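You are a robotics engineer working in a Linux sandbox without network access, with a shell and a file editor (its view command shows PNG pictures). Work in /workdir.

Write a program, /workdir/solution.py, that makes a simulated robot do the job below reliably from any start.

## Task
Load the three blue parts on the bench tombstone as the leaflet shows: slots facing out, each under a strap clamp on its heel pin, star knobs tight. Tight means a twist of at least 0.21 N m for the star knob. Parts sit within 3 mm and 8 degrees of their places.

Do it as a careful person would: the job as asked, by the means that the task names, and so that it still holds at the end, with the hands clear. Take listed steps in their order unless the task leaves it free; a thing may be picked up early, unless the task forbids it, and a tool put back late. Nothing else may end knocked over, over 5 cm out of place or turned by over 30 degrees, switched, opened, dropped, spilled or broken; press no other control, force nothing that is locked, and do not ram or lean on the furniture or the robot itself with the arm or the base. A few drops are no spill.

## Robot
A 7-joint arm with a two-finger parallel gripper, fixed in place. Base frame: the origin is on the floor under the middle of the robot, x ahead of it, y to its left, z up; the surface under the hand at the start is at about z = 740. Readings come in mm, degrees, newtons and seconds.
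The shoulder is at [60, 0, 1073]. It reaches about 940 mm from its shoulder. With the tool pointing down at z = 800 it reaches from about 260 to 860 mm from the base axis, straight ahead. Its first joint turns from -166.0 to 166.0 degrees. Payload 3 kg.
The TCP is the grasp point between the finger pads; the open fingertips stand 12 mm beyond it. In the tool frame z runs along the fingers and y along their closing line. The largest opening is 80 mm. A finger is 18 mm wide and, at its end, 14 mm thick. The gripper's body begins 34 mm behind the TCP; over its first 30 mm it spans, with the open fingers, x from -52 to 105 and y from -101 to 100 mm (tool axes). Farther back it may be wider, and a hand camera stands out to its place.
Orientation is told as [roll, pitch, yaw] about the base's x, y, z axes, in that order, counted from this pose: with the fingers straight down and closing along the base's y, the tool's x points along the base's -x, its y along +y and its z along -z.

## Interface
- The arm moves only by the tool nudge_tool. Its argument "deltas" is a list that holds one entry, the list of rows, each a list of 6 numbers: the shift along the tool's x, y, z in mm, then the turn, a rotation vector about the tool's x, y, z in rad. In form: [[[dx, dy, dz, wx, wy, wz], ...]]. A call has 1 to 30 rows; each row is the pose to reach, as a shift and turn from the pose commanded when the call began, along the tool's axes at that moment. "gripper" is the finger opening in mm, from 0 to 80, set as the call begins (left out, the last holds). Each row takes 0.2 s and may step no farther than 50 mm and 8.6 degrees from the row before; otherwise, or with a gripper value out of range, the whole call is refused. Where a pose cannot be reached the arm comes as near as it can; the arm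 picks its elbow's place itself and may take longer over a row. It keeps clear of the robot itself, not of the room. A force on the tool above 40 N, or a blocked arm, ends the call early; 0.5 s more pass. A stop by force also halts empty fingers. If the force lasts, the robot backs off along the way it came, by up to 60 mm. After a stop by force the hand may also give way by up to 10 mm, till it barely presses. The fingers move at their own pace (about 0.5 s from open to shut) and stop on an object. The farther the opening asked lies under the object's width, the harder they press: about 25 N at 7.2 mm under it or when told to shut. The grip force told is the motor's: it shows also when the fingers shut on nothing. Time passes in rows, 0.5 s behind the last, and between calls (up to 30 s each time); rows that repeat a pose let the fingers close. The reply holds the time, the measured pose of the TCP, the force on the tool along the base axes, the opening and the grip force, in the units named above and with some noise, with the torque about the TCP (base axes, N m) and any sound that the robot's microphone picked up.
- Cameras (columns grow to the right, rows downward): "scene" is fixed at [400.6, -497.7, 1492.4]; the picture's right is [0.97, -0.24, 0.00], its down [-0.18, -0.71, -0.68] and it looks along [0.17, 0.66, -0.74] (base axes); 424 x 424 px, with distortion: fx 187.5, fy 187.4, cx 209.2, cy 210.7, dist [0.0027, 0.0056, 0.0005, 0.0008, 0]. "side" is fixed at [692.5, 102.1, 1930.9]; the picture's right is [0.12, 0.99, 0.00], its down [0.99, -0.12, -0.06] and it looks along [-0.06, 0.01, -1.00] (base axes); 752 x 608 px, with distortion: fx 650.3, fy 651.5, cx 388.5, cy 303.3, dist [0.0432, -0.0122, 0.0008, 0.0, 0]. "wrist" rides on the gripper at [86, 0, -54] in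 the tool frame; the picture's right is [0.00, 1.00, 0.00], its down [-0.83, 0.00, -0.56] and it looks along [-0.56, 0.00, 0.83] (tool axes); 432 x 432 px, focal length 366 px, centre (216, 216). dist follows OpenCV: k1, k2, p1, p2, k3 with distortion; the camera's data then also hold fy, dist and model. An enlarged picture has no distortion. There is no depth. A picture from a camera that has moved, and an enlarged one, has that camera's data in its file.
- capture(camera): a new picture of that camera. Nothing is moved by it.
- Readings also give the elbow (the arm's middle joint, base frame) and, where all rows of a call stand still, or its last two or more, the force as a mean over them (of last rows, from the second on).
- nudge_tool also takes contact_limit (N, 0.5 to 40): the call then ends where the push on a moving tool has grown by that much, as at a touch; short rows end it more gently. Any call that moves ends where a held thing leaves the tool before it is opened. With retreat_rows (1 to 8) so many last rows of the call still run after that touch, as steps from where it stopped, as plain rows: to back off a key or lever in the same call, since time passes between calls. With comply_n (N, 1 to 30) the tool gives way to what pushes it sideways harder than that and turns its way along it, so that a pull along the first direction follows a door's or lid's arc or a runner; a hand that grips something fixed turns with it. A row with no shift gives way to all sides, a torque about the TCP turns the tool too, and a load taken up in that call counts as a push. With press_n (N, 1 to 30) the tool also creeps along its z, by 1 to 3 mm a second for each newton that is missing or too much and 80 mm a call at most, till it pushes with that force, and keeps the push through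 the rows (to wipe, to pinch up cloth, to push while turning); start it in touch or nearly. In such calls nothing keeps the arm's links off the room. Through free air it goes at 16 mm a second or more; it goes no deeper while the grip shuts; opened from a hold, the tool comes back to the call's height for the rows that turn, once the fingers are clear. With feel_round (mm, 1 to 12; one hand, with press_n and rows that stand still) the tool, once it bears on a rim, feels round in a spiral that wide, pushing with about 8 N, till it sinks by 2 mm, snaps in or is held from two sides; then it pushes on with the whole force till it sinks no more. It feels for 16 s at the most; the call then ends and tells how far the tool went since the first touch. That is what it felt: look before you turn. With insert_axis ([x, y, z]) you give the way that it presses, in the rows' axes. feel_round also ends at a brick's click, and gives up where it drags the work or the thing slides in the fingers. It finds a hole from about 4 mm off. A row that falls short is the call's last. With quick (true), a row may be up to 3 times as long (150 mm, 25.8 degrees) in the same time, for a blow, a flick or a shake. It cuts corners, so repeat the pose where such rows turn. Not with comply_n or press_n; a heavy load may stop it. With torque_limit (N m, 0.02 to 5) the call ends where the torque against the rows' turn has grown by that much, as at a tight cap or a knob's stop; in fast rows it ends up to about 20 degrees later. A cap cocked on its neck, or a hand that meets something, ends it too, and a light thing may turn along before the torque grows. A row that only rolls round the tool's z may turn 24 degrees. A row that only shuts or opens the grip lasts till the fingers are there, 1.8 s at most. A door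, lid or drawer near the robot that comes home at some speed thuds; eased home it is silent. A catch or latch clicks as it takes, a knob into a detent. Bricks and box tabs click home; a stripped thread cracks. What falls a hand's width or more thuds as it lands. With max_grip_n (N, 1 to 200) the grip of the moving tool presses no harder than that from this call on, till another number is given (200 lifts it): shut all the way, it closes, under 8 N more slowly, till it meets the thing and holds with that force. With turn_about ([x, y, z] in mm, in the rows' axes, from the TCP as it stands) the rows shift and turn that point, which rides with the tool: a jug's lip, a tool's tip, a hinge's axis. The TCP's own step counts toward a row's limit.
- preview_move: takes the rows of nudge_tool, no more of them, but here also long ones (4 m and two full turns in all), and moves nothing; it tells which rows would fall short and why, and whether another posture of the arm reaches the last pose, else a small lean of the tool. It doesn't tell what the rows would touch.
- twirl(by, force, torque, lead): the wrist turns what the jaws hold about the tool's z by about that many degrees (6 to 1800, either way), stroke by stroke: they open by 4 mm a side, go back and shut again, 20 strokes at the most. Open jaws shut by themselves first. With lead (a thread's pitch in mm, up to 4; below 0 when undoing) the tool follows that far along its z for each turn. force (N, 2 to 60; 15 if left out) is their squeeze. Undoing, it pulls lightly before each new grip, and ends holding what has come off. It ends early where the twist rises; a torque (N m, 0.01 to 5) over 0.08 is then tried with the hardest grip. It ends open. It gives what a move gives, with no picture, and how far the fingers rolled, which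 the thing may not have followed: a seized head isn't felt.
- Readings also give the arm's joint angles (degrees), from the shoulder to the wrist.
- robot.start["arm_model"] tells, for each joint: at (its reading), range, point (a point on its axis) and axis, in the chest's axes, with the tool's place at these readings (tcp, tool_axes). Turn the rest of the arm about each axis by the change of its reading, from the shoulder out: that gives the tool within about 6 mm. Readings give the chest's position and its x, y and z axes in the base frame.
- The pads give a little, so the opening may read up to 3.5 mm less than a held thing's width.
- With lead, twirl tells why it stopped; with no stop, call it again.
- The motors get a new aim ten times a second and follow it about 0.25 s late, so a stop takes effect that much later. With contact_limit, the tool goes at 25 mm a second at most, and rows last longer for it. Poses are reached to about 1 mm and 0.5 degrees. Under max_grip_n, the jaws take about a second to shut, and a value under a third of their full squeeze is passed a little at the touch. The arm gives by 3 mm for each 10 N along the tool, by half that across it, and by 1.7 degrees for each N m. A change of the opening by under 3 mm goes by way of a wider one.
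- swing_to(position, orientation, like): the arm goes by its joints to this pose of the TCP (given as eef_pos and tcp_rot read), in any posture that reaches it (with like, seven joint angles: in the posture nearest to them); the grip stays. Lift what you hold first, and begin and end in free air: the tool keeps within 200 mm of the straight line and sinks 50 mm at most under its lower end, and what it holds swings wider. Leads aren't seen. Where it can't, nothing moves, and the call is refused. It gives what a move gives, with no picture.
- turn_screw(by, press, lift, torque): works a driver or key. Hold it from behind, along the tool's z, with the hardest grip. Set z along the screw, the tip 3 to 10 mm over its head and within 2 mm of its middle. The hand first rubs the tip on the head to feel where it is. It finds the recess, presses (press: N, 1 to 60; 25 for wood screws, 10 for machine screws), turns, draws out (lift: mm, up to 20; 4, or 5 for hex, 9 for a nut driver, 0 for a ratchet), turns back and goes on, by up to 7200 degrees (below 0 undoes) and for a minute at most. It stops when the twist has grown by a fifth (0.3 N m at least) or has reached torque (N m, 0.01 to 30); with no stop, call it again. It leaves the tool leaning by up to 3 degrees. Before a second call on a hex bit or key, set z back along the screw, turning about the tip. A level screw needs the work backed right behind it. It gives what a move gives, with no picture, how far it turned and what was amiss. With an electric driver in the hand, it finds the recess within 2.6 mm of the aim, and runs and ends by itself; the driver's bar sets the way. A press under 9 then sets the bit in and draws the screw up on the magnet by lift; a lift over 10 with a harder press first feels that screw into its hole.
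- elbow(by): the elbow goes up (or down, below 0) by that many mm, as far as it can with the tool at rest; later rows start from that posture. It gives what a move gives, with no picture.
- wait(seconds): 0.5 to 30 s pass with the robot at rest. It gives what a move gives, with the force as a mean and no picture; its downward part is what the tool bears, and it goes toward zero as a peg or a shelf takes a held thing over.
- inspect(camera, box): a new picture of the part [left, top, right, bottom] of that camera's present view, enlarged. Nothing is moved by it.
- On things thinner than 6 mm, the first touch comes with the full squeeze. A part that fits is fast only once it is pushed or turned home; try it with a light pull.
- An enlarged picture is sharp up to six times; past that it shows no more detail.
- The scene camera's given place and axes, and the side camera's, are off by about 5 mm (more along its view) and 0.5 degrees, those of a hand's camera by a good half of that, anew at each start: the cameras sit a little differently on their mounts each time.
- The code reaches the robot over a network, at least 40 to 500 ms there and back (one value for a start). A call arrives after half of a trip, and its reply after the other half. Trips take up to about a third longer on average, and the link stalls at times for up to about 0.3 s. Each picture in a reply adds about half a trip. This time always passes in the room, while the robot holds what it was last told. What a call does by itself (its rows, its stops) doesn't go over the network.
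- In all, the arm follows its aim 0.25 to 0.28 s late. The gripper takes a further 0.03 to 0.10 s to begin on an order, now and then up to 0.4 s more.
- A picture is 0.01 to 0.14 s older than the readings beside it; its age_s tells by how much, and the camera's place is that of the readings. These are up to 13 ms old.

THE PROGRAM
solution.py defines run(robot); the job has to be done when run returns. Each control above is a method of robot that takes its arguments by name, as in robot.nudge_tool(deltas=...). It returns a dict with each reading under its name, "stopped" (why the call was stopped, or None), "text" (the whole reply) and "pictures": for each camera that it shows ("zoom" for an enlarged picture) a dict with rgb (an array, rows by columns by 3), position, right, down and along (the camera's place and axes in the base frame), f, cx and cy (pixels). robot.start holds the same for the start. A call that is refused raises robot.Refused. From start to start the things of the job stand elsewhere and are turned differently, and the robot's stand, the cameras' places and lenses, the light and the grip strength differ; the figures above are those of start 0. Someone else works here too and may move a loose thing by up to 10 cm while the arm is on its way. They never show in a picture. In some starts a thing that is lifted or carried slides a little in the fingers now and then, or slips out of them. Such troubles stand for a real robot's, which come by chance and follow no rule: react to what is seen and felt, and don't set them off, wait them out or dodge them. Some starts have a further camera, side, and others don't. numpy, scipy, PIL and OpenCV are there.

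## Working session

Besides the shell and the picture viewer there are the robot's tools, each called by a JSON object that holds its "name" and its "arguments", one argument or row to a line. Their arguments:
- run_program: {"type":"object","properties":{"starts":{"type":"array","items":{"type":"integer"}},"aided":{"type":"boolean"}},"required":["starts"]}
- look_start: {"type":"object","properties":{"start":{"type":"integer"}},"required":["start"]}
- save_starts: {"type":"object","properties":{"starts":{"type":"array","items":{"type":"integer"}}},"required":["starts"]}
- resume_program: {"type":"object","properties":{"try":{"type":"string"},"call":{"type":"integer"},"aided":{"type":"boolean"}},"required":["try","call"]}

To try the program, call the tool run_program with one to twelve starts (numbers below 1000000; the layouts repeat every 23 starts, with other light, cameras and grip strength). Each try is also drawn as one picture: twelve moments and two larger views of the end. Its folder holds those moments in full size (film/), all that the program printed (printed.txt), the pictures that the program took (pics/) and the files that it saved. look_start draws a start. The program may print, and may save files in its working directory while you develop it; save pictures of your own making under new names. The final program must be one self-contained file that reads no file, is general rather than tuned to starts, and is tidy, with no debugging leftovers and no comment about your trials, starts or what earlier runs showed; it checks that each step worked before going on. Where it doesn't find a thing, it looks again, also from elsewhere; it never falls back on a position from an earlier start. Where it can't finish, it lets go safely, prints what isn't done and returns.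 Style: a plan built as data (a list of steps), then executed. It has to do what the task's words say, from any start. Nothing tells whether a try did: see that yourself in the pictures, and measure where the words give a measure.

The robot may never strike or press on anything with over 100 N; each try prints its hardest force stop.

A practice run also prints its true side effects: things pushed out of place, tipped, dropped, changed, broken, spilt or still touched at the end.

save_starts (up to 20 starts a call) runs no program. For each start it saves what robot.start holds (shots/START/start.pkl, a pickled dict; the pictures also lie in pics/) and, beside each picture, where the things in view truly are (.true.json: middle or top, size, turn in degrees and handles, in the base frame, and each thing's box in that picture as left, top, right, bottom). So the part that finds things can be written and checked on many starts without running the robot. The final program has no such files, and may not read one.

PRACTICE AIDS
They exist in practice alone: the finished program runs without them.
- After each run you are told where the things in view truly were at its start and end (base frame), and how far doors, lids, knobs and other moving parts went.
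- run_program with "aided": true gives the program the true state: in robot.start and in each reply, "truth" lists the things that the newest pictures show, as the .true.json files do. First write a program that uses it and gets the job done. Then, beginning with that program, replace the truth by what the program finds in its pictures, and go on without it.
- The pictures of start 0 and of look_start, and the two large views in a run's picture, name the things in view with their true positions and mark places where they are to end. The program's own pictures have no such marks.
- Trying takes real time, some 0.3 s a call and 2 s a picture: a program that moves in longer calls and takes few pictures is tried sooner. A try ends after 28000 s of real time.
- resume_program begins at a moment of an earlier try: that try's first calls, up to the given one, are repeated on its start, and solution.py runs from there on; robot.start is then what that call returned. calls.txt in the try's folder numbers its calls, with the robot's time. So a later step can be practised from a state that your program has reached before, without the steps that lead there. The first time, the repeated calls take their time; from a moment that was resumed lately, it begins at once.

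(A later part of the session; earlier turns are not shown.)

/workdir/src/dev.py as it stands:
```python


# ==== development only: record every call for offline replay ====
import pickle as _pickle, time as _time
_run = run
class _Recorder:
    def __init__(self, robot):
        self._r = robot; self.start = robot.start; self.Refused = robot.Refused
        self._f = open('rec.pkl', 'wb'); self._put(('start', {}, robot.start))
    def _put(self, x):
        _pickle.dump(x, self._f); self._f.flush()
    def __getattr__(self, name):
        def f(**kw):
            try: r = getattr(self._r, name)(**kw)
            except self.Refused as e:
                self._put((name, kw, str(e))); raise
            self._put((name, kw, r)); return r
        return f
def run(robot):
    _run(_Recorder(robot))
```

```bash
cd /workdir; ls; cat build.py
```

```text
P0.pkl
ba0.py
ba1.py
base.py
benches.pkl
build.py
ds.py
leaflets.pkl
lib.py
m1.py
m2.py
mont.py
p_probe.py
p_survey.py
pics
rec.py
runs
shots
solution.py
src
start0
t1.py
t10.py
t11.py
t12.py
t13.py
t14.py
t15.py
t2.py
t3.py
t4.py
t5.py
t6.py
t7.py
t8.py
t9.py
tools.py
v
Rack, bar, table (x -380..440, y+-615) ARE fixed in the bench frame; only the leaflet varies (foot x 195..260, yaw +-10). Survey dataset for all 23 layouts: runs/011-015 (ds.py: rundir(n), views(dir), truth(n); benches.pkl = (bench, cam correction)); last 13 views = 5 calib + 8 overhead. Bench fit good to 0.3mm; accept guess if single-view fit share>0.6. Start tool pose varies (z>=1069, rot 0).
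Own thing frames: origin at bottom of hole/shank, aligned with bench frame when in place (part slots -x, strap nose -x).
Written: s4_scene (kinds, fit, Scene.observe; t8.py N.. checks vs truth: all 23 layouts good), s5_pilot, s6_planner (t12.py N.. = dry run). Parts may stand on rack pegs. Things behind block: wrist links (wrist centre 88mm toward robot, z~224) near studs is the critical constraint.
import sys,glob
# build.py [dev] [extra files...]
parts=sorted(glob.glob('/workdir/src/s[0-9]_*.py'))
s=''.join(open(p).read() for p in parts)
open('/workdir/lib.py','w').write(s)
for p in sys.argv[2:]: s+='\n\n'+open(p).read()
if len(sys.argv)>1 and sys.argv[1]=='dev': s+=open('/workdir/src/dev.py').read()
if len(sys.argv)>1: open('/workdir/solution.py','w').write(s)
```

```bash
cd /workdir; wc -l src/*.py; cat src/s1_geometry.py src/s2_arm.py
```

```text
   20 src/dev.py
  215 src/s1_geometry.py
  141 src/s2_arm.py
  299 src/s3_camera.py
  297 src/s4_scene.py
   74 src/s5_pilot.py
  192 src/s6_planner.py
 1238 total
"""Load three blue parts on the bench tombstone: parts, heel pins, strap clamps, star knobs.

Everything is found with the wrist camera, by fitting known shapes to its pictures.
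Lengths are in mm and angles in degrees. A pose is a 4 x 4 matrix.
"""
from dataclasses import dataclass, field

import cv2
import numpy as np
from scipy.ndimage import map_coordinates
from scipy.spatial.transform import Rotation


class Trouble(Exception):
    """Something did not go as planned; the caller may look again and retry."""


# ---------------------------------------------------------------- poses and boxes

X, Y, Z = np.eye(3)


def pose(rotation=None, position=(0, 0, 0)):
    T = np.eye(4)
    if rotation is not None:
        T[:3, :3] = rotation
    T[:3, 3] = position
    return T


def shift(*position):
    return pose(None, np.ravel(position))


def turn(axis, degrees=1.0):
    return pose(Rotation.from_rotvec(np.radians(degrees) * np.asarray(axis, float)).as_matrix())


def inverse(T):
    return np.linalg.inv(T)


def moved(T, points):
    return np.asarray(points, float) @ T[:3, :3].T + T[:3, 3]


def turned_in_place(T, rotation):
    """T turned about its own origin by a rotation given in the outer frame."""
    return pose(rotation[:3, :3] @ T[:3, :3], T[:3, 3])


def rotation_vector(R):
    return Rotation.from_matrix(R[..., :3, :3]).as_rotvec(degrees=True)


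def unit(v):
    return v / np.maximum(np.linalg.norm(v, axis=-1, keepdims=True), 1e-9)


def angle_between(a, b):
    return np.degrees(np.arccos(np.clip(np.sum(unit(a) * unit(b), -1), -1, 1)))


def swing_onto(a, b):
    """The shortest rotation that takes direction a to direction b."""
    axis = np.cross(a, b)
    if np.linalg.norm(axis) < 1e-6:
        axis = np.cross(a, X if abs(a[0]) < 0.7 else Y)
    return turn(unit(axis), angle_between(a, b))


def heading(v):
    return np.degrees(np.arctan2(v[1], v[0]))


def distance(A, B):
    return float(np.linalg.norm(A[:3, 3] - B[:3, 3]))


def between(A, B, share):
    rotation = turn(rotation_vector(B[:3, :3] @ A[:3, :3].T), share)
    return shift(share * (B[:3, 3] - A[:3, 3])) @ turned_in_place(A, rotation)


CORNERS = np.array([[x, y, z] for x in (-1, 1) for y in (-1, 1) for z in (-1, 1)], float)


class Boxes:
    """Oriented boxes: frames (..., n, 4, 4) and half sizes (n, 3)."""

    def __init__(self, frames=np.zeros((0, 4, 4)), halves=np.zeros((0, 3))):
        self.frames, self.halves = frames, halves

    @staticmethod
    def spanning(*spans):
        """Boxes from rows of (x0, x1, y0, y1, z0, z1)."""
        spans = np.array(spans, float).reshape(-1, 3, 2)
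        return Boxes(np.array([shift(s.mean(1)) for s in spans]), np.abs(spans[..., 1] - spans[..., 0]) / 2)

    def __add__(self, other):
        return Boxes(np.concatenate([self.frames, other.frames], -3), np.concatenate([self.halves, other.halves]))

    def __getitem__(self, index):
        return Boxes(self.frames[..., index, :, :], self.halves[index])

    def at(self, T):
        return Boxes(T[..., None, :, :] @ self.frames, self.halves)

    def grown(self, margin):
        return Boxes(self.frames, self.halves + margin)

    def corners(self):
        local = CORNERS * self.halves[:, None]
        return local @ np.swapaxes(self.frames[..., :3, :3], -1, -2) + self.frames[..., None, :3, 3]

    def distances(self, points):
        """From each point to the nearest box."""
        result = np.full(points.shape[:-1], np.inf)
        for frame, half in zip(self.frames, self.halves):
            outside = np.maximum(np.abs((points - frame[:3, 3]) @ frame[:3, :3]) - half, 0)
            result = np.minimum(result, np.linalg.norm(outside, axis=-1))
        return result

    def gaps(self, others, enough=40.0):
        """For each box, a lower bound of its distance to the nearest of the others."""
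        frames = self.frames.reshape(-1, 4, 4)
        halves = np.broadcast_to(self.halves, self.frames.shape[:-2] + (3,)).reshape(-1, 3)
        result = np.full(len(frames), enough)
        for frame, half in zip(others.frames, others.halves):
            offset = (frames[:, :3, 3] - frame[:3, 3]) @ frame[:3, :3]
            outside = np.linalg.norm(np.maximum(np.abs(offset) - half, 0), axis=1)
            near = np.flatnonzero(outside - np.linalg.norm(halves, axis=1) < result)
            if not len(near):
                continue
            own = np.swapaxes(frames[near, :3, :3], 1, 2) @ frame[:3, :3]
            crossed = unit(np.cross(own[:, :, None], np.eye(3)).reshape(-1, 9, 3) + 1e-6 * Z)
            axes = np.concatenate([np.broadcast_to(np.eye(3), own.shape), own, crossed], 1)
            apart = np.abs(axes @ offset[near, :, None])[..., 0] - np.abs(axes) @ half
            apart -= (np.abs(axes @ np.swapaxes(own, 1, 2)) @ halves[near, :, None])[..., 0]
            result[near] = np.minimum(result[near], apart.max(1))
        return result.reshape(self.frames.shape[:-2])

    def entries(self, origin, targets):
        """Where the lines from origin (0) through the targets (1) first enter a box."""
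        if not len(self.halves):
            return np.full(len(targets), np.inf)
        axes = self.frames[:, :3, :3]
        start = (origin - self.frames[:, None, :3, 3]) @ axes
        way = (targets - origin) @ axes + 1e-9
        low, high = (-self.halves[:, None] - start) / way, (self.halves[:, None] - start) / way
        enter, leave = np.minimum(low, high).max(2), np.maximum(low, high).min(2)
        return np.where((enter < leave) & (enter > 0), enter, np.inf).min(0)


def ring(radius, z, count=24):
    angles = np.linspace(0, 2 * np.pi, count, endpoint=False)
    return np.c_[radius * np.cos(angles), radius * np.sin(angles), np.full(count, z)]


def lathe(*profile):
    return np.vstack([ring(radius, z) for radius, z in profile])


def extruded(half_width, *profile):
    return np.array([[x, y, z] for y in (-half_width, half_width) for x, z in profile], float)


# ---------------------------------------------------------------- the hand

DOWN = pose(np.diag([-1.0, 1.0, -1.0]))
CAMERA_MOUNT = pose(np.array([[0, 1, 0], [-0.8272, 0, -0.5619], [-0.5619, 0, 0.8272]]).T, (86, 0, -54))
CAMERA_PITCH = 34.2
FINGERTIP = 12.0
FULL_OPENING = 80.0
HAND_BODY = (Boxes.spanning((-21, 21, -101, 101, -50, -34), (-32, 32, -104, 104, -126, -50),
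                            (-52, -20, -17, 17, -77, -37), (30, 80, -6, 6, -96, -60),
                            (-46, 46, -46, 46, -265, -100), (-45, 45, -102, -40, -148, -102))
             + Boxes.spanning((-16, 16, -16, 16, -25, 5)).at(CAMERA_MOUNT))


def fingers(opening):
    spans = []
    for side in (-1, 1):
        inner = side * opening / 2
        spans += [(-9.5, 9.5, inner, inner + side * 14, -12, FINGERTIP),
                  (-10.5, 10.5, inner + side * 5, inner + side * 26, -36, -12)]
    return Boxes.spanning(*spans)


# ---------------------------------------------------------------- the bench
# The bench frame has its origin on the table under the middle of the tombstone's
# loading face; x runs into the tombstone and z up.

TABLE_HEIGHT = 740.0
STATIONS = (90.0, 0.0, -90.0)
BLOCK_TOP, LEDGE_TOP, DOWEL_TOP, STUD_TOP = 147.0, 58.0, 72.0, 186.0
DOWEL_X, STUD_X, HOLE_X = -14.7, 15.8, 45.8

BLOCK = Boxes.spanning((0, 65.6, -134.4, 134.4, 0, BLOCK_TOP))
LEDGE = Boxes.spanning((-36, 0, -134.4, 134.4, 0, LEDGE_TOP))
PLATE = Boxes.spanning((-61, 89.6, -150.6, 150.6, 0, 38))
PALLET = Boxes.spanning((-80, 100, -174.8, 174.8, 0, 20))
RACKS = Boxes.spanning((-80.4, 100, -251.3, -219.6, 0, 21.5), (-84, 143, 256, 344, 0, 12))
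PEGS = Boxes.spanning(*[(x - 6, x + 6, 294, 306, 12, 26) for x in (-40, 30, 100)])
DOWELS = Boxes.spanning(*[(DOWEL_X - 6, DOWEL_X + 6, y - 6, y + 6, LEDGE_TOP, DOWEL_TOP) for y in STATIONS])
STUDS = Boxes.spanning(*[(STUD_X - 4, STUD_X + 4, y - 4, y + 4, BLOCK_TOP, STUD_TOP) for y in STATIONS])
SCREW_HEADS = Boxes.spanning((-56, -45, -141, 141, 38, 42))
FIXTURE = BLOCK + LEDGE + PLATE + PALLET + RACKS
TABLE = Boxes.spanning((-380, 440, -615, 615, -60, 0))

# The leaflet's frame: x runs up the slanted board from the middle of its foot.
LEAFLET = Boxes.spanning((-4, 310, -222, 222, -60, 11))
LEAFLET_SLOPE = 60.0
LEAFLET_DRAWINGS = ([(35, 105, -195, -57, 1.0), (30, 70, -42, 91, 1.0), (70, 110, -15, 70, 1.0), (30, 80, 110, 192, 0.5),
                     (117, 141, 104, 128, 1.0)] + [(164, 210, y - 42, y + 42, 0.5) for y in (-150, -50, 50, 150)])


# ---------------------------------------------------------------- the arm

def tool_pose(reading):
    rotation = Rotation.from_euler("xyz", reading["tcp_rot"], degrees=True).as_matrix()
    return pose(rotation @ DOWN[:3, :3], reading["eef_pos"])


class Kinematics:
    """The arm's joints and links, for many postures at once."""

    JOINT_MARGIN = 4.0
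    STRAIGHTEST_ELBOW = 36.0
    # Along the sixth axis, back along the fifth, radius.
    WRIST_BALLS = np.array([(-5, 0, 50), (25, 0, 51), (55, 0, 51), (82, 0, 50), (85, 50, 42), (85, 100, 38), (75, 150, 38),
                            (40, 200, 55), (0, 240, 62), (0, 300, 62), (0, 360, 62)], float)

    def __init__(self, start):
        model = start["arm_model"]
        chest = pose(np.array(start["chest axes"]).T, start["chest position"])
        self.rest = np.array(model["at"])
        self.points = moved(chest, model["point"])
        self.axes = unit(np.array(model["axis"]) @ chest[:3, :3].T)
        self.tool = chest @ pose(np.array(model["tool_axes"]).T, model["tcp"])
        self.shoulder = self.points[1]
        self.low, self.high = (np.array(model["range"]) + [self.JOINT_MARGIN, -self.JOINT_MARGIN]).T
        self.low[3] = self.STRAIGHTEST_ELBOW

    def forward(self, joints):
        """Tool poses, and each joint's point and axis, for postures (n, 7)."""
        T = np.tile(np.eye(4), (len(joints), 1, 1))
        points, axes = [], []
        for point, axis, angles in zip(self.points, self.axes, np.radians(joints - self.rest).T):
            points.append(T[:, :3, :3] @ point + T[:, :3, 3])
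            axes.append(T[:, :3, :3] @ axis)
            step = np.tile(np.eye(4), (len(joints), 1, 1))
            step[:, :3, :3] = Rotation.from_rotvec(angles[:, None] * axis).as_matrix()
            step[:, :3, 3] = point - step[:, :3, :3] @ point
            T = T @ step
        return T @ self.tool, np.stack(points, 1), np.stack(axes, 1)

    def solve(self, tools, seeds=None):
        """Postures for tool poses (n, 4, 4), elbow up or near the seeds, and which are reached."""
        if seeds is None:
            bearing = heading((tools[:, :3, 3] - self.shoulder).T)
            upright = tools[:, :3, 1] - tools[:, :3, 2] * (tools[:, 2, 1] / (tools[:, 2, 2] - 1))[:, None]
            roll = bearing - heading(upright.T) + 90
            middle = (self.low[6] + self.high[6]) / 2
            joints = np.tile([0.0, 25, 0, 100, 0, 55, 0], (len(tools), 1))
            joints[:, 0], joints[:, 6] = bearing, (roll - middle + 180) % 360 - 180 + middle
            rounds, centring = 36, 24
        else:
            joints = np.array(np.broadcast_to(seeds, (len(tools), 7)), float)
            rounds, centring = 14, 0
        for count in range(rounds):
            now, points, axes = self.forward(joints)
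            error = np.c_[(tools[:, :3, 3] - now[:, :3, 3]) / 300,
                          np.radians(rotation_vector(tools @ inverse(now)))]
            rates = np.concatenate([np.cross(axes, now[:, None, :3, 3] - points) / 300, axes], 2)
            rates[(joints <= self.low) | (joints >= self.high)] *= 0.15
            spread = rates @ np.linalg.inv(np.swapaxes(rates, 1, 2) @ rates + 1e-4 * np.eye(6))
            wish = np.zeros_like(joints)
            wish[:, 2] = -0.3 * np.radians(joints[:, 2]) * (count < centring)
            step = wish + (spread @ (error - (wish[:, None] @ rates)[:, 0])[..., None])[..., 0]
            step *= np.minimum(1, 0.35 / (np.abs(step).max(1, keepdims=True) + 1e-9))
            joints = np.clip(joints + np.degrees(step), self.low, self.high)
        return joints, np.abs(error).max(1) < 1e-3

    def link_gaps(self, joints, obstacles):
        """How far the wrist and the forearm, taken as rows of balls, stay from the obstacles."""
        _, points, axes = self.forward(joints)
        aside, back, radius = self.WRIST_BALLS.T
        centres = points[:, 5, None] + aside[:, None] * axes[:, 5, None] - back[:, None] * axes[:, 4, None]
        bridge = (points[:, 5] + points[:, 6] - axes[:, 6] * np.sum((points[:, 6] - points[:, 5]) * axes[:, 6], 1)[:, None]) / 2
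        return np.minimum((obstacles.distances(centres) - radius).min(1), obstacles.distances(bridge) - 48)


class Arm:
    """The robot's controls, in terms of tool poses."""

    def __init__(self, robot):
        self.robot = robot
        self.kinematics = Kinematics(robot.start)
        self.note(robot.start)
        self.aim = self.tool

    def note(self, reading):
        self.reading = reading
        self.tool = tool_pose(reading)
        self.joints = np.array(reading["joint angles"])
        self.opening = reading["gripper_width"]
        self.stopped = reading["stopped"]

    def swing(self, tool, joints=None):
        """Go through free air by the joints; this also lands more exactly than a nudge."""
        angles = Rotation.from_matrix(tool[:3, :3] @ DOWN[:3, :3]).as_euler("xyz", degrees=True)
        like = self.joints if joints is None else joints
        try:
            self.note(self.robot.swing_to(position=tool[:3, 3].tolist(), orientation=angles.tolist(),
                                          like=like.tolist()))
        except self.robot.Refused as refusal:
            raise Trouble(f"the arm finds no way ({refusal})") from None
        self.aim = self.tool if self.stopped else tool
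        if self.stopped:
            raise Trouble(f"the arm was stopped on its way ({self.stopped})")

    def line(self, tool, step=30.0, rest=0, **options):
        """Go straight to a pose; tell whether the way was free."""
        while True:
            way = inverse(self.aim) @ tool
            whole = np.r_[way[:3, 3], np.radians(rotation_vector(way))]
            count = int(max(np.linalg.norm(whole[:3]) / step, np.linalg.norm(whole[3:]) / 0.1)) + 1
            now = min(count, 30 - rest)
            rows = [(whole * min(k + 1, now) / count).tolist() for k in range(now + rest)]
            self.note(self.robot.nudge_tool(deltas=[rows], **options))
            self.aim = between(self.aim, tool, now / count)
            if self.stopped or distance(self.aim, self.tool) > 8:
                self.aim = self.tool
                return False
            if now == count:
                return True

    def grip(self, opening):
        self.line(self.aim, rest=2, gripper=float(np.clip(opening, 0, FULL_OPENING)))

    def call(self, control, **arguments):
        """Use a control that leaves the tool in a place of its own choosing."""
        self.note(getattr(self.robot, control)(**arguments))
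        self.aim = self.tool
        return self.reading

    def stand(self, rows=3, **options):
        return self.call("nudge_tool", deltas=[[[0.0] * 6] * rows], **options)


def looking_at(point, range_, yaw, slant):
    """The tool pose whose camera sees a point from that far, slanted from straight above."""
    tool = turn(Z, yaw) @ turn(Y, CAMERA_PITCH - slant) @ DOWN
    camera = tool @ CAMERA_MOUNT
    return shift(point - camera[:3, 2] * range_ - camera[:3, 3]) @ tool
```

```bash
cd /workdir; cat src/s3_camera.py src/dev.py
```

```text
# ---------------------------------------------------------------- pictures

COLOURS = {"blue": np.array([-1.0, 0, 1.0]), "gold": np.array([0, 1.8, -1.8]),
           "red": np.array([1.1, -1.6, 0.5]), "dark": np.full(3, -1 / 3)}


class View:
    """One picture of the wrist camera, with the tool's pose and opening at that time."""

    def __init__(self, camera, picture, opening):
        self.camera = camera
        self.rgb = picture["rgb"].astype(np.float32)
        self.size = np.array(self.rgb.shape[1::-1])
        self.focal = picture["f"]
        self.centre = np.array([picture["cx"], picture["cy"]])
        axes = Rotation.from_matrix(np.c_[picture["right"], picture["down"], picture["along"]]).as_matrix()
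        self.told = pose(axes, picture["position"])
        self.opening = opening
        self.tints, self.purities = {}, {}
        self.place()

    def place(self):
        """Work out the poses of tool and camera from the present calibration."""
        told = shift(self.camera.bias[:3]) @ turned_in_place(self.told, turn(self.camera.bias[3:]))
        self.tool = told @ inverse(CAMERA_MOUNT)
        self.frame = told @ self.camera.correction
        self.eye = self.frame[:3, 3]
        self.hand = fingers(self.opening).grown(1.5).at(self.tool)

    def local(self, points):
        return (points - self.eye) @ self.frame[:3, :3]

    def project(self, points):
        local = self.local(points)
        return self.centre + self.focal * local[..., :2] / np.maximum(local[..., 2:], 1)

    def rays(self, pixels):
        flat = (np.asarray(pixels, float) - self.centre) / self.focal
        return np.concatenate([flat, np.ones_like(flat[..., :1])], -1) @ self.frame[:3, :3].T

    def scale(self, point):
        """Pixels per mm at a point."""
        return self.focal / max(self.local(point)[2], 1)

    def shows(self, pixels, border=2):
        return np.all((pixels > border) & (pixels < self.size - border), -1)

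    def sees(self, points, boxes):
        """Which points are in the picture with none of the boxes or fingers before them."""
        seen = self.shows(self.project(points))
        seen[seen] = (boxes + self.hand).entries(self.eye, points[seen]) > 0.995
        return seen

    def tint(self, colour):
        """How much of a colour each pixel holds, counted from the bare table's brightness."""
        if colour not in self.tints:
            smooth = cv2.GaussianBlur(self.rgb, (0, 0), 0.6) / self.camera.white
            self.tints[colour] = smooth @ COLOURS[colour].astype(np.float32) / np.percentile(smooth.mean(2), 75)
        return self.tints[colour]

    def brightness(self):
        return 0.07 - self.tint("dark")

    def purity(self, colour):
        """About 1 where a pixel is of a colour, in light or in shade, and 0 where it isn't."""
        if colour not in self.purities:
            grey = self.brightness()
            if colour == "dark":
                width = int(45 * self.focal / max(self.eye[2] - TABLE_HEIGHT, 120))
                around = cv2.morphologyEx(grey, cv2.MORPH_CLOSE, np.ones((width, width)))
                coloured = np.maximum.reduce([self.tint(other) for other in ("blue", "gold", "red")])
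                self.purities[colour] = 1.6 * (1 - grey / around) - 2 * np.maximum(coloured / grey - 0.15, 0)
            else:
                self.purities[colour] = self.tint(colour) / grey
        return self.purities[colour]

    def border(self, colour, pixels, normals, reach):
        """How far along each normal a patch of a colour ends, and whether it does end there."""
        purity = self.purity(colour)
        miss, height = self.edges(self.tint(colour) if colour == "dark" else np.clip(purity, 0, 1.1), pixels, normals, reach)
        sides = pixels + (miss + np.array([[-2.5], [2.5]]))[..., None] * normals
        inner, outer = self.sample(purity, sides)
        if colour != "dark":
            # Blur lets the brighter side of an edge spill over the darker one.
            miss += 0.6 * np.diff(np.log(self.sample(self.brightness(), sides)), axis=0)[0]
        return miss, (height > 0.03) & (inner > np.maximum(outer, 0) + 0.25)

    def sample(self, image, pixels):
        return map_coordinates(image, [pixels[..., 1] - 0.5, pixels[..., 0] - 0.5], order=1, mode="nearest")

    def edges(self, image, pixels, normals, reach, either_way=False):
        """How far along each normal the image falls most steeply, and by how much."""
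        step = max(0.5, reach / 10)
        offsets = np.arange(-np.ceil(reach / step) - 2, np.ceil(reach / step) + 3) * step
        line = pixels[:, None] + offsets[:, None] * normals[:, None]
        aside = normals[:, None, ::-1] * [1, -1]
        profile = self.sample(image, line + aside * np.array([-1, 0, 1])[:, None, None, None]).mean(0)
        fall = profile[:, :-2] - profile[:, 2:]
        if either_way:
            fall = np.abs(fall)
        peaks = (fall[:, 1:-1] >= fall[:, :-2]) & (fall[:, 1:-1] >= fall[:, 2:])
        best = np.argmax(peaks * fall[:, 1:-1] / (1 + (offsets[2:-2] / reach) ** 2), 1) + 1
        rows = np.arange(len(best))
        before, peak, after = fall[rows, best - 1], fall[rows, best], fall[rows, best + 1]
        fine = np.clip(0.5 * (before - after) / np.minimum(before - 2 * peak + after, -1e-6), -1, 1)
        height = np.where(peaks[rows, best - 1], peak + 0.5 * (before + after), 0)
        return offsets[best + 1] + step * fine, height

    def rates(self, points, normals):
        """How far each point's image moves along its normal per mm that the point moves."""
        local = self.local(points)
        across = np.c_[normals, -np.sum(normals * local[:, :2], 1) / local[:, 2]]
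        return self.focal / local[:, 2:] * across @ self.frame[:3, :3].T

    def outline(self, pieces, spacing):
        """Points on the outline of a body made of convex pieces, and the outward normals."""
        hulls = []
        for piece in pieces:
            flat = self.project(piece)
            order = cv2.convexHull(flat.astype(np.float32), returnPoints=False).ravel()
            if len(order) > 2:
                sides = np.roll(flat[order], -1, 0) - flat[order]
                hulls.append((piece[order], flat[order], unit(sides[:, ::-1] * [1, -1]), np.linalg.norm(sides, axis=1)))
        points, normals = [np.zeros((0, 3))], [np.zeros((0, 2))]
        for hull in hulls:
            corners, _, outward, lengths = hull
            ends = np.cumsum(lengths)
            along = np.arange(0.5, min(ends[-1] / spacing, 150)) * max(spacing, ends[-1] / 150)
            side = np.minimum(np.searchsorted(ends, along), len(ends) - 1)
            share = (ends[side] - along) / np.maximum(lengths[side], 1e-6)
            found = corners[(side + 1) % len(corners)] * (1 - share[:, None]) + corners[side] * share[:, None]
            beyond = self.project(found) + 0.3 * outward[side]
            free = np.ones(len(found), bool)
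            for other in hulls:
                if other is not hull:
                    free &= (beyond @ other[2].T - np.sum(other[1] * other[2], 1)).max(1) > 0
            points.append(found[free])
            normals.append(outward[side][free])
        return np.vstack(points), np.vstack(normals)

    def silhouette(self, pieces):
        mask = np.zeros(self.rgb.shape[:2], np.uint8)
        for piece in pieces:
            if self.local(piece)[:, 2].min() > 5:
                hull = cv2.convexHull((self.project(piece) - 0.5).astype(np.float32))
                cv2.fillConvexPoly(mask, np.round(hull * 8).astype(np.int32), 1, shift=3)
        return mask


class Camera:
    """The wrist camera. Its told pose is a little off, both on its mount and in the room."""

    def __init__(self, arm):
        self.arm = arm
        first = arm.robot.start["pictures"]["wrist"]
        self.focal, self.size = first["f"], first["rgb"].shape[0]
        self.correction = np.eye(4)
        self.bias = np.zeros(6)
        self.white = np.ones(3)
        self.misreadings = []

    def take(self, point=None, span=None):
        """A picture; with a point, one enlarged to about that many mm round it."""
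        box = None
        if point is not None:
            local = moved(inverse(self.arm.tool @ CAMERA_MOUNT @ self.correction), point)
            half = int(max(self.focal * span / local[2], self.size / 5) / 2)
            if half < 0.42 * self.size:
                middle = np.clip(self.size / 2 + self.focal * local[:2] / local[2], half, self.size - half)
                box = np.r_[middle - half, middle + half].astype(int).tolist()
        if box:
            picture = self.arm.robot.inspect(camera="wrist", box=box)["pictures"]["zoom"]
        else:
            picture = self.arm.robot.capture(camera="wrist")["pictures"]["wrist"]
        view = View(self, picture, self.arm.opening)
        expected = self.arm.tool @ CAMERA_MOUNT
        self.misreadings.append(np.r_[expected[:3, 3] - view.told[:3, 3], rotation_vector(expected @ inverse(view.told))])
        return view

    def balance(self, views):
        """Take the room's bias from the tool's readings, and white from the grey bench."""
        self.bias = np.mean(self.misreadings, 0)
        pixels = np.vstack([view.rgb[::4, ::4].reshape(-1, 3) for view in views])
        grey = pixels.mean(1)
        bright = pixels[grey > np.percentile(grey, 50)]
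        self.white = np.median(bright / bright.mean(1, keepdims=True), 0)
        for view in views:
            view.tints, view.purities = {}, {}
            view.place()


# ---------------------------------------------------------------- finding the tombstone

def guess_bench(view):
    """Match the plan of the tombstone's dark plates with a picture taken from above."""
    cell, cells, half = 5.0, 200, 72
    ray = view.rays(view.centre)
    level = TABLE_HEIGHT + 18
    corner = view.eye + ray * (level - view.eye[2]) / ray[2] - [cell * cells / 2, cell * cells / 2, 0]
    grid = corner + cell * np.stack([*np.meshgrid(np.arange(cells), np.arange(cells)), np.zeros((cells, cells))], -1)
    seen = view.sees(grid, Boxes())
    plan = (np.clip(view.sample(view.tint("dark"), view.project(grid)) * 4 + 2.7, -1, 1) * seen).astype(np.float32)

    pattern = np.zeros((2 * half + 1, 2 * half + 1), np.float32)
    hidden = Boxes.spanning((-10, 125, -160, 160, 0, 0))
    for boxes, value in ((PALLET.grown(18), -1), (PALLET, 1), (PLATE, -1), (LEDGE, 1), (hidden, 0)):
        for corners in boxes.corners():
            low, high = (np.round(c[:2] / cell).astype(int) + half for c in (corners.min(0), corners.max(0)))
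            pattern[low[1]:high[1], low[0]:high[0]] = value
    best = (-np.inf, None)
    for yaw in range(-180, 180, 3):
        turned = cv2.warpAffine(pattern, cv2.getRotationMatrix2D((half, half), -yaw, 1), pattern.shape)
        match = cv2.filter2D(plan, -1, turned, borderType=cv2.BORDER_CONSTANT) / np.abs(pattern).sum()
        _, score, _, (column, row) = cv2.minMaxLoc(match)
        if score > best[0]:
            best = (score, shift(*grid[row, column, :2], TABLE_HEIGHT) @ turn(Z, yaw))
    return best


def fixture_marks():
    """Points on the tombstone's sharp edges, outward directions, and which are rims of dark discs."""
    marks = []
    for box, count in ((BLOCK, 24), (PLATE, 10)):
        top = box.corners()[0][[1, 5, 7, 3]]
        for start, end in zip(top, np.roll(top, -1, 0)):
            shares = np.linspace(0.05, 0.95, count if start[0] == end[0] else count // 2)
            marks += [[*(start + s * (end - start)), *unit(np.cross(end - start, Z)), 0] for s in shares]
    discs = [(HOLE_X, y, BLOCK_TOP, 5.7, 20) for y in STATIONS] + [(-50.2, y, 40.9, 5.3, 10) for y in (-135, -45, 45, 135)]
    for x, y, z, radius, count in discs:
        marks += [[*(out * radius + [x, y, z]), *out, 1] for out in ring(1, 0, count)]
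    marks = np.array(marks)
    return marks[:, :3], marks[:, 3:6], marks[:, 6] > 0


def fit_bench(views, bench, reaches, calibrate=False):
    """Fit the bench's pose, and if asked the camera's mount, to the tombstone's edges.

    Returns the pose and the share of the expected edges that were found."""
    camera = views[0].camera
    marks, outward, disc = fixture_marks()
    for reach in reaches:
        rows, misses, weights = [], [], []
        for view in views:
            dark = view.tint("dark")
            points = moved(bench, marks)
            along = unit(view.project(moved(bench, marks + 0.1 * np.cross(Z, outward))) - view.project(points))
            normals = along[:, ::-1] * [-1, 1]
            groups = [(points[disc], normals[disc], False, 1.0), (points[~disc], normals[~disc], True, 0.7),
                      (*view.outline(PALLET.at(bench).corners(), 12), False, 0.3)]
            for points, normals, either_way, trust in groups:
                seen = view.sees(points, FIXTURE.grown(-0.6).at(bench))
                points, normals = points[seen], normals[seen]
                if not len(points):
                    continue
                miss, height = view.edges(dark, view.project(points), normals, reach, either_way)
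                rates = view.rates(points, normals)
                own = -rates @ view.frame[:3, :3]
                spin = np.cross(points - bench[:3, 3], rates)[:, 2:]
                rows.append(np.c_[rates, np.radians(spin), own, np.radians(np.cross(view.local(points), own))])
                misses.append(miss)
                weights.append(trust * (height > 0.05))
        if not rows:
            return bench, 0.0
        rows, misses, weights = np.vstack(rows), np.concatenate(misses), np.concatenate(weights)
        stiffness = np.diag([1e-3, 1e-3, 0.02, 1e-3] + [0.02 if calibrate else 1e9] * 6)
        change = np.zeros(10)
        for _ in range(4):
            weighted = rows.T * weights / (1 + ((misses - rows @ change) / (reach / 4)) ** 2)
            change = np.linalg.solve(weighted @ rows + stiffness, weighted @ misses)
        bench = shift(change[:3]) @ bench @ turn(Z, change[3])
        camera.correction = camera.correction @ shift(change[4:7]) @ turn(change[7:])
        for view in views:
            view.place()
    return bench, float(np.mean((weights > 0) & (np.abs(misses - rows @ change) < 1)))


def find_leaflet(views, bench):
    """Match the leaflet's large drawings with pictures of the back of the bench."""
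    cell = 8.0
    up, along = np.meshgrid(np.arange(14, 230, cell), np.arange(-480, 480, cell), indexing="ij")
    grid = np.stack([up, along, np.zeros_like(up)], -1)
    own = np.abs(along[0]) < 208
    pattern = np.zeros(up.shape, np.float32)
    for u0, u1, v0, v1, shade in LEAFLET_DRAWINGS:
        pattern[(up > u0) & (up < u1) & (along > v0) & (along < v1)] = shade
    best = (-np.inf, None)
    for x in range(150, 310, 6):
        for yaw in range(-16, 17, 2):
            board = bench @ shift(x, -170, 0) @ turn(Z, yaw) @ turn(Y, -LEAFLET_SLOPE)
            pixels = [view.project(moved(board, grid)) for view in views]
            seen = np.array([view.shows(p) for view, p in zip(views, pixels)])
            shades = np.array([view.sample(view.tint("dark"), p) + 1 for view, p in zip(views, pixels)])
            plan = (np.sum(shades * seen, 0) / (seen.sum(0) + 0.5)).astype(np.float32)
            match = cv2.matchTemplate(plan, pattern[:, own], cv2.TM_CCOEFF_NORMED)[0]
            if match.max() > best[0]:
                best = (match.max(), board @ shift(0, (np.argmax(match) - np.argmax(own)) * cell, 0))
    return best


# ==== development only: record every call for offline replay ====
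import pickle as _pickle, time as _time
_run = run
class _Recorder:
    def __init__(self, robot):
        self._r = robot; self.start = robot.start; self.Refused = robot.Refused
        self._f = open('rec.pkl', 'wb'); self._put(('start', {}, robot.start))
    def _put(self, x):
        _pickle.dump(x, self._f); self._f.flush()
    def __getattr__(self, name):
        def f(**kw):
            try: r = getattr(self._r, name)(**kw)
            except self.Refused as e:
                self._put((name, kw, str(e))); raise
            self._put((name, kw, r)); return r
        return f
def run(robot):
    _run(_Recorder(robot))
```

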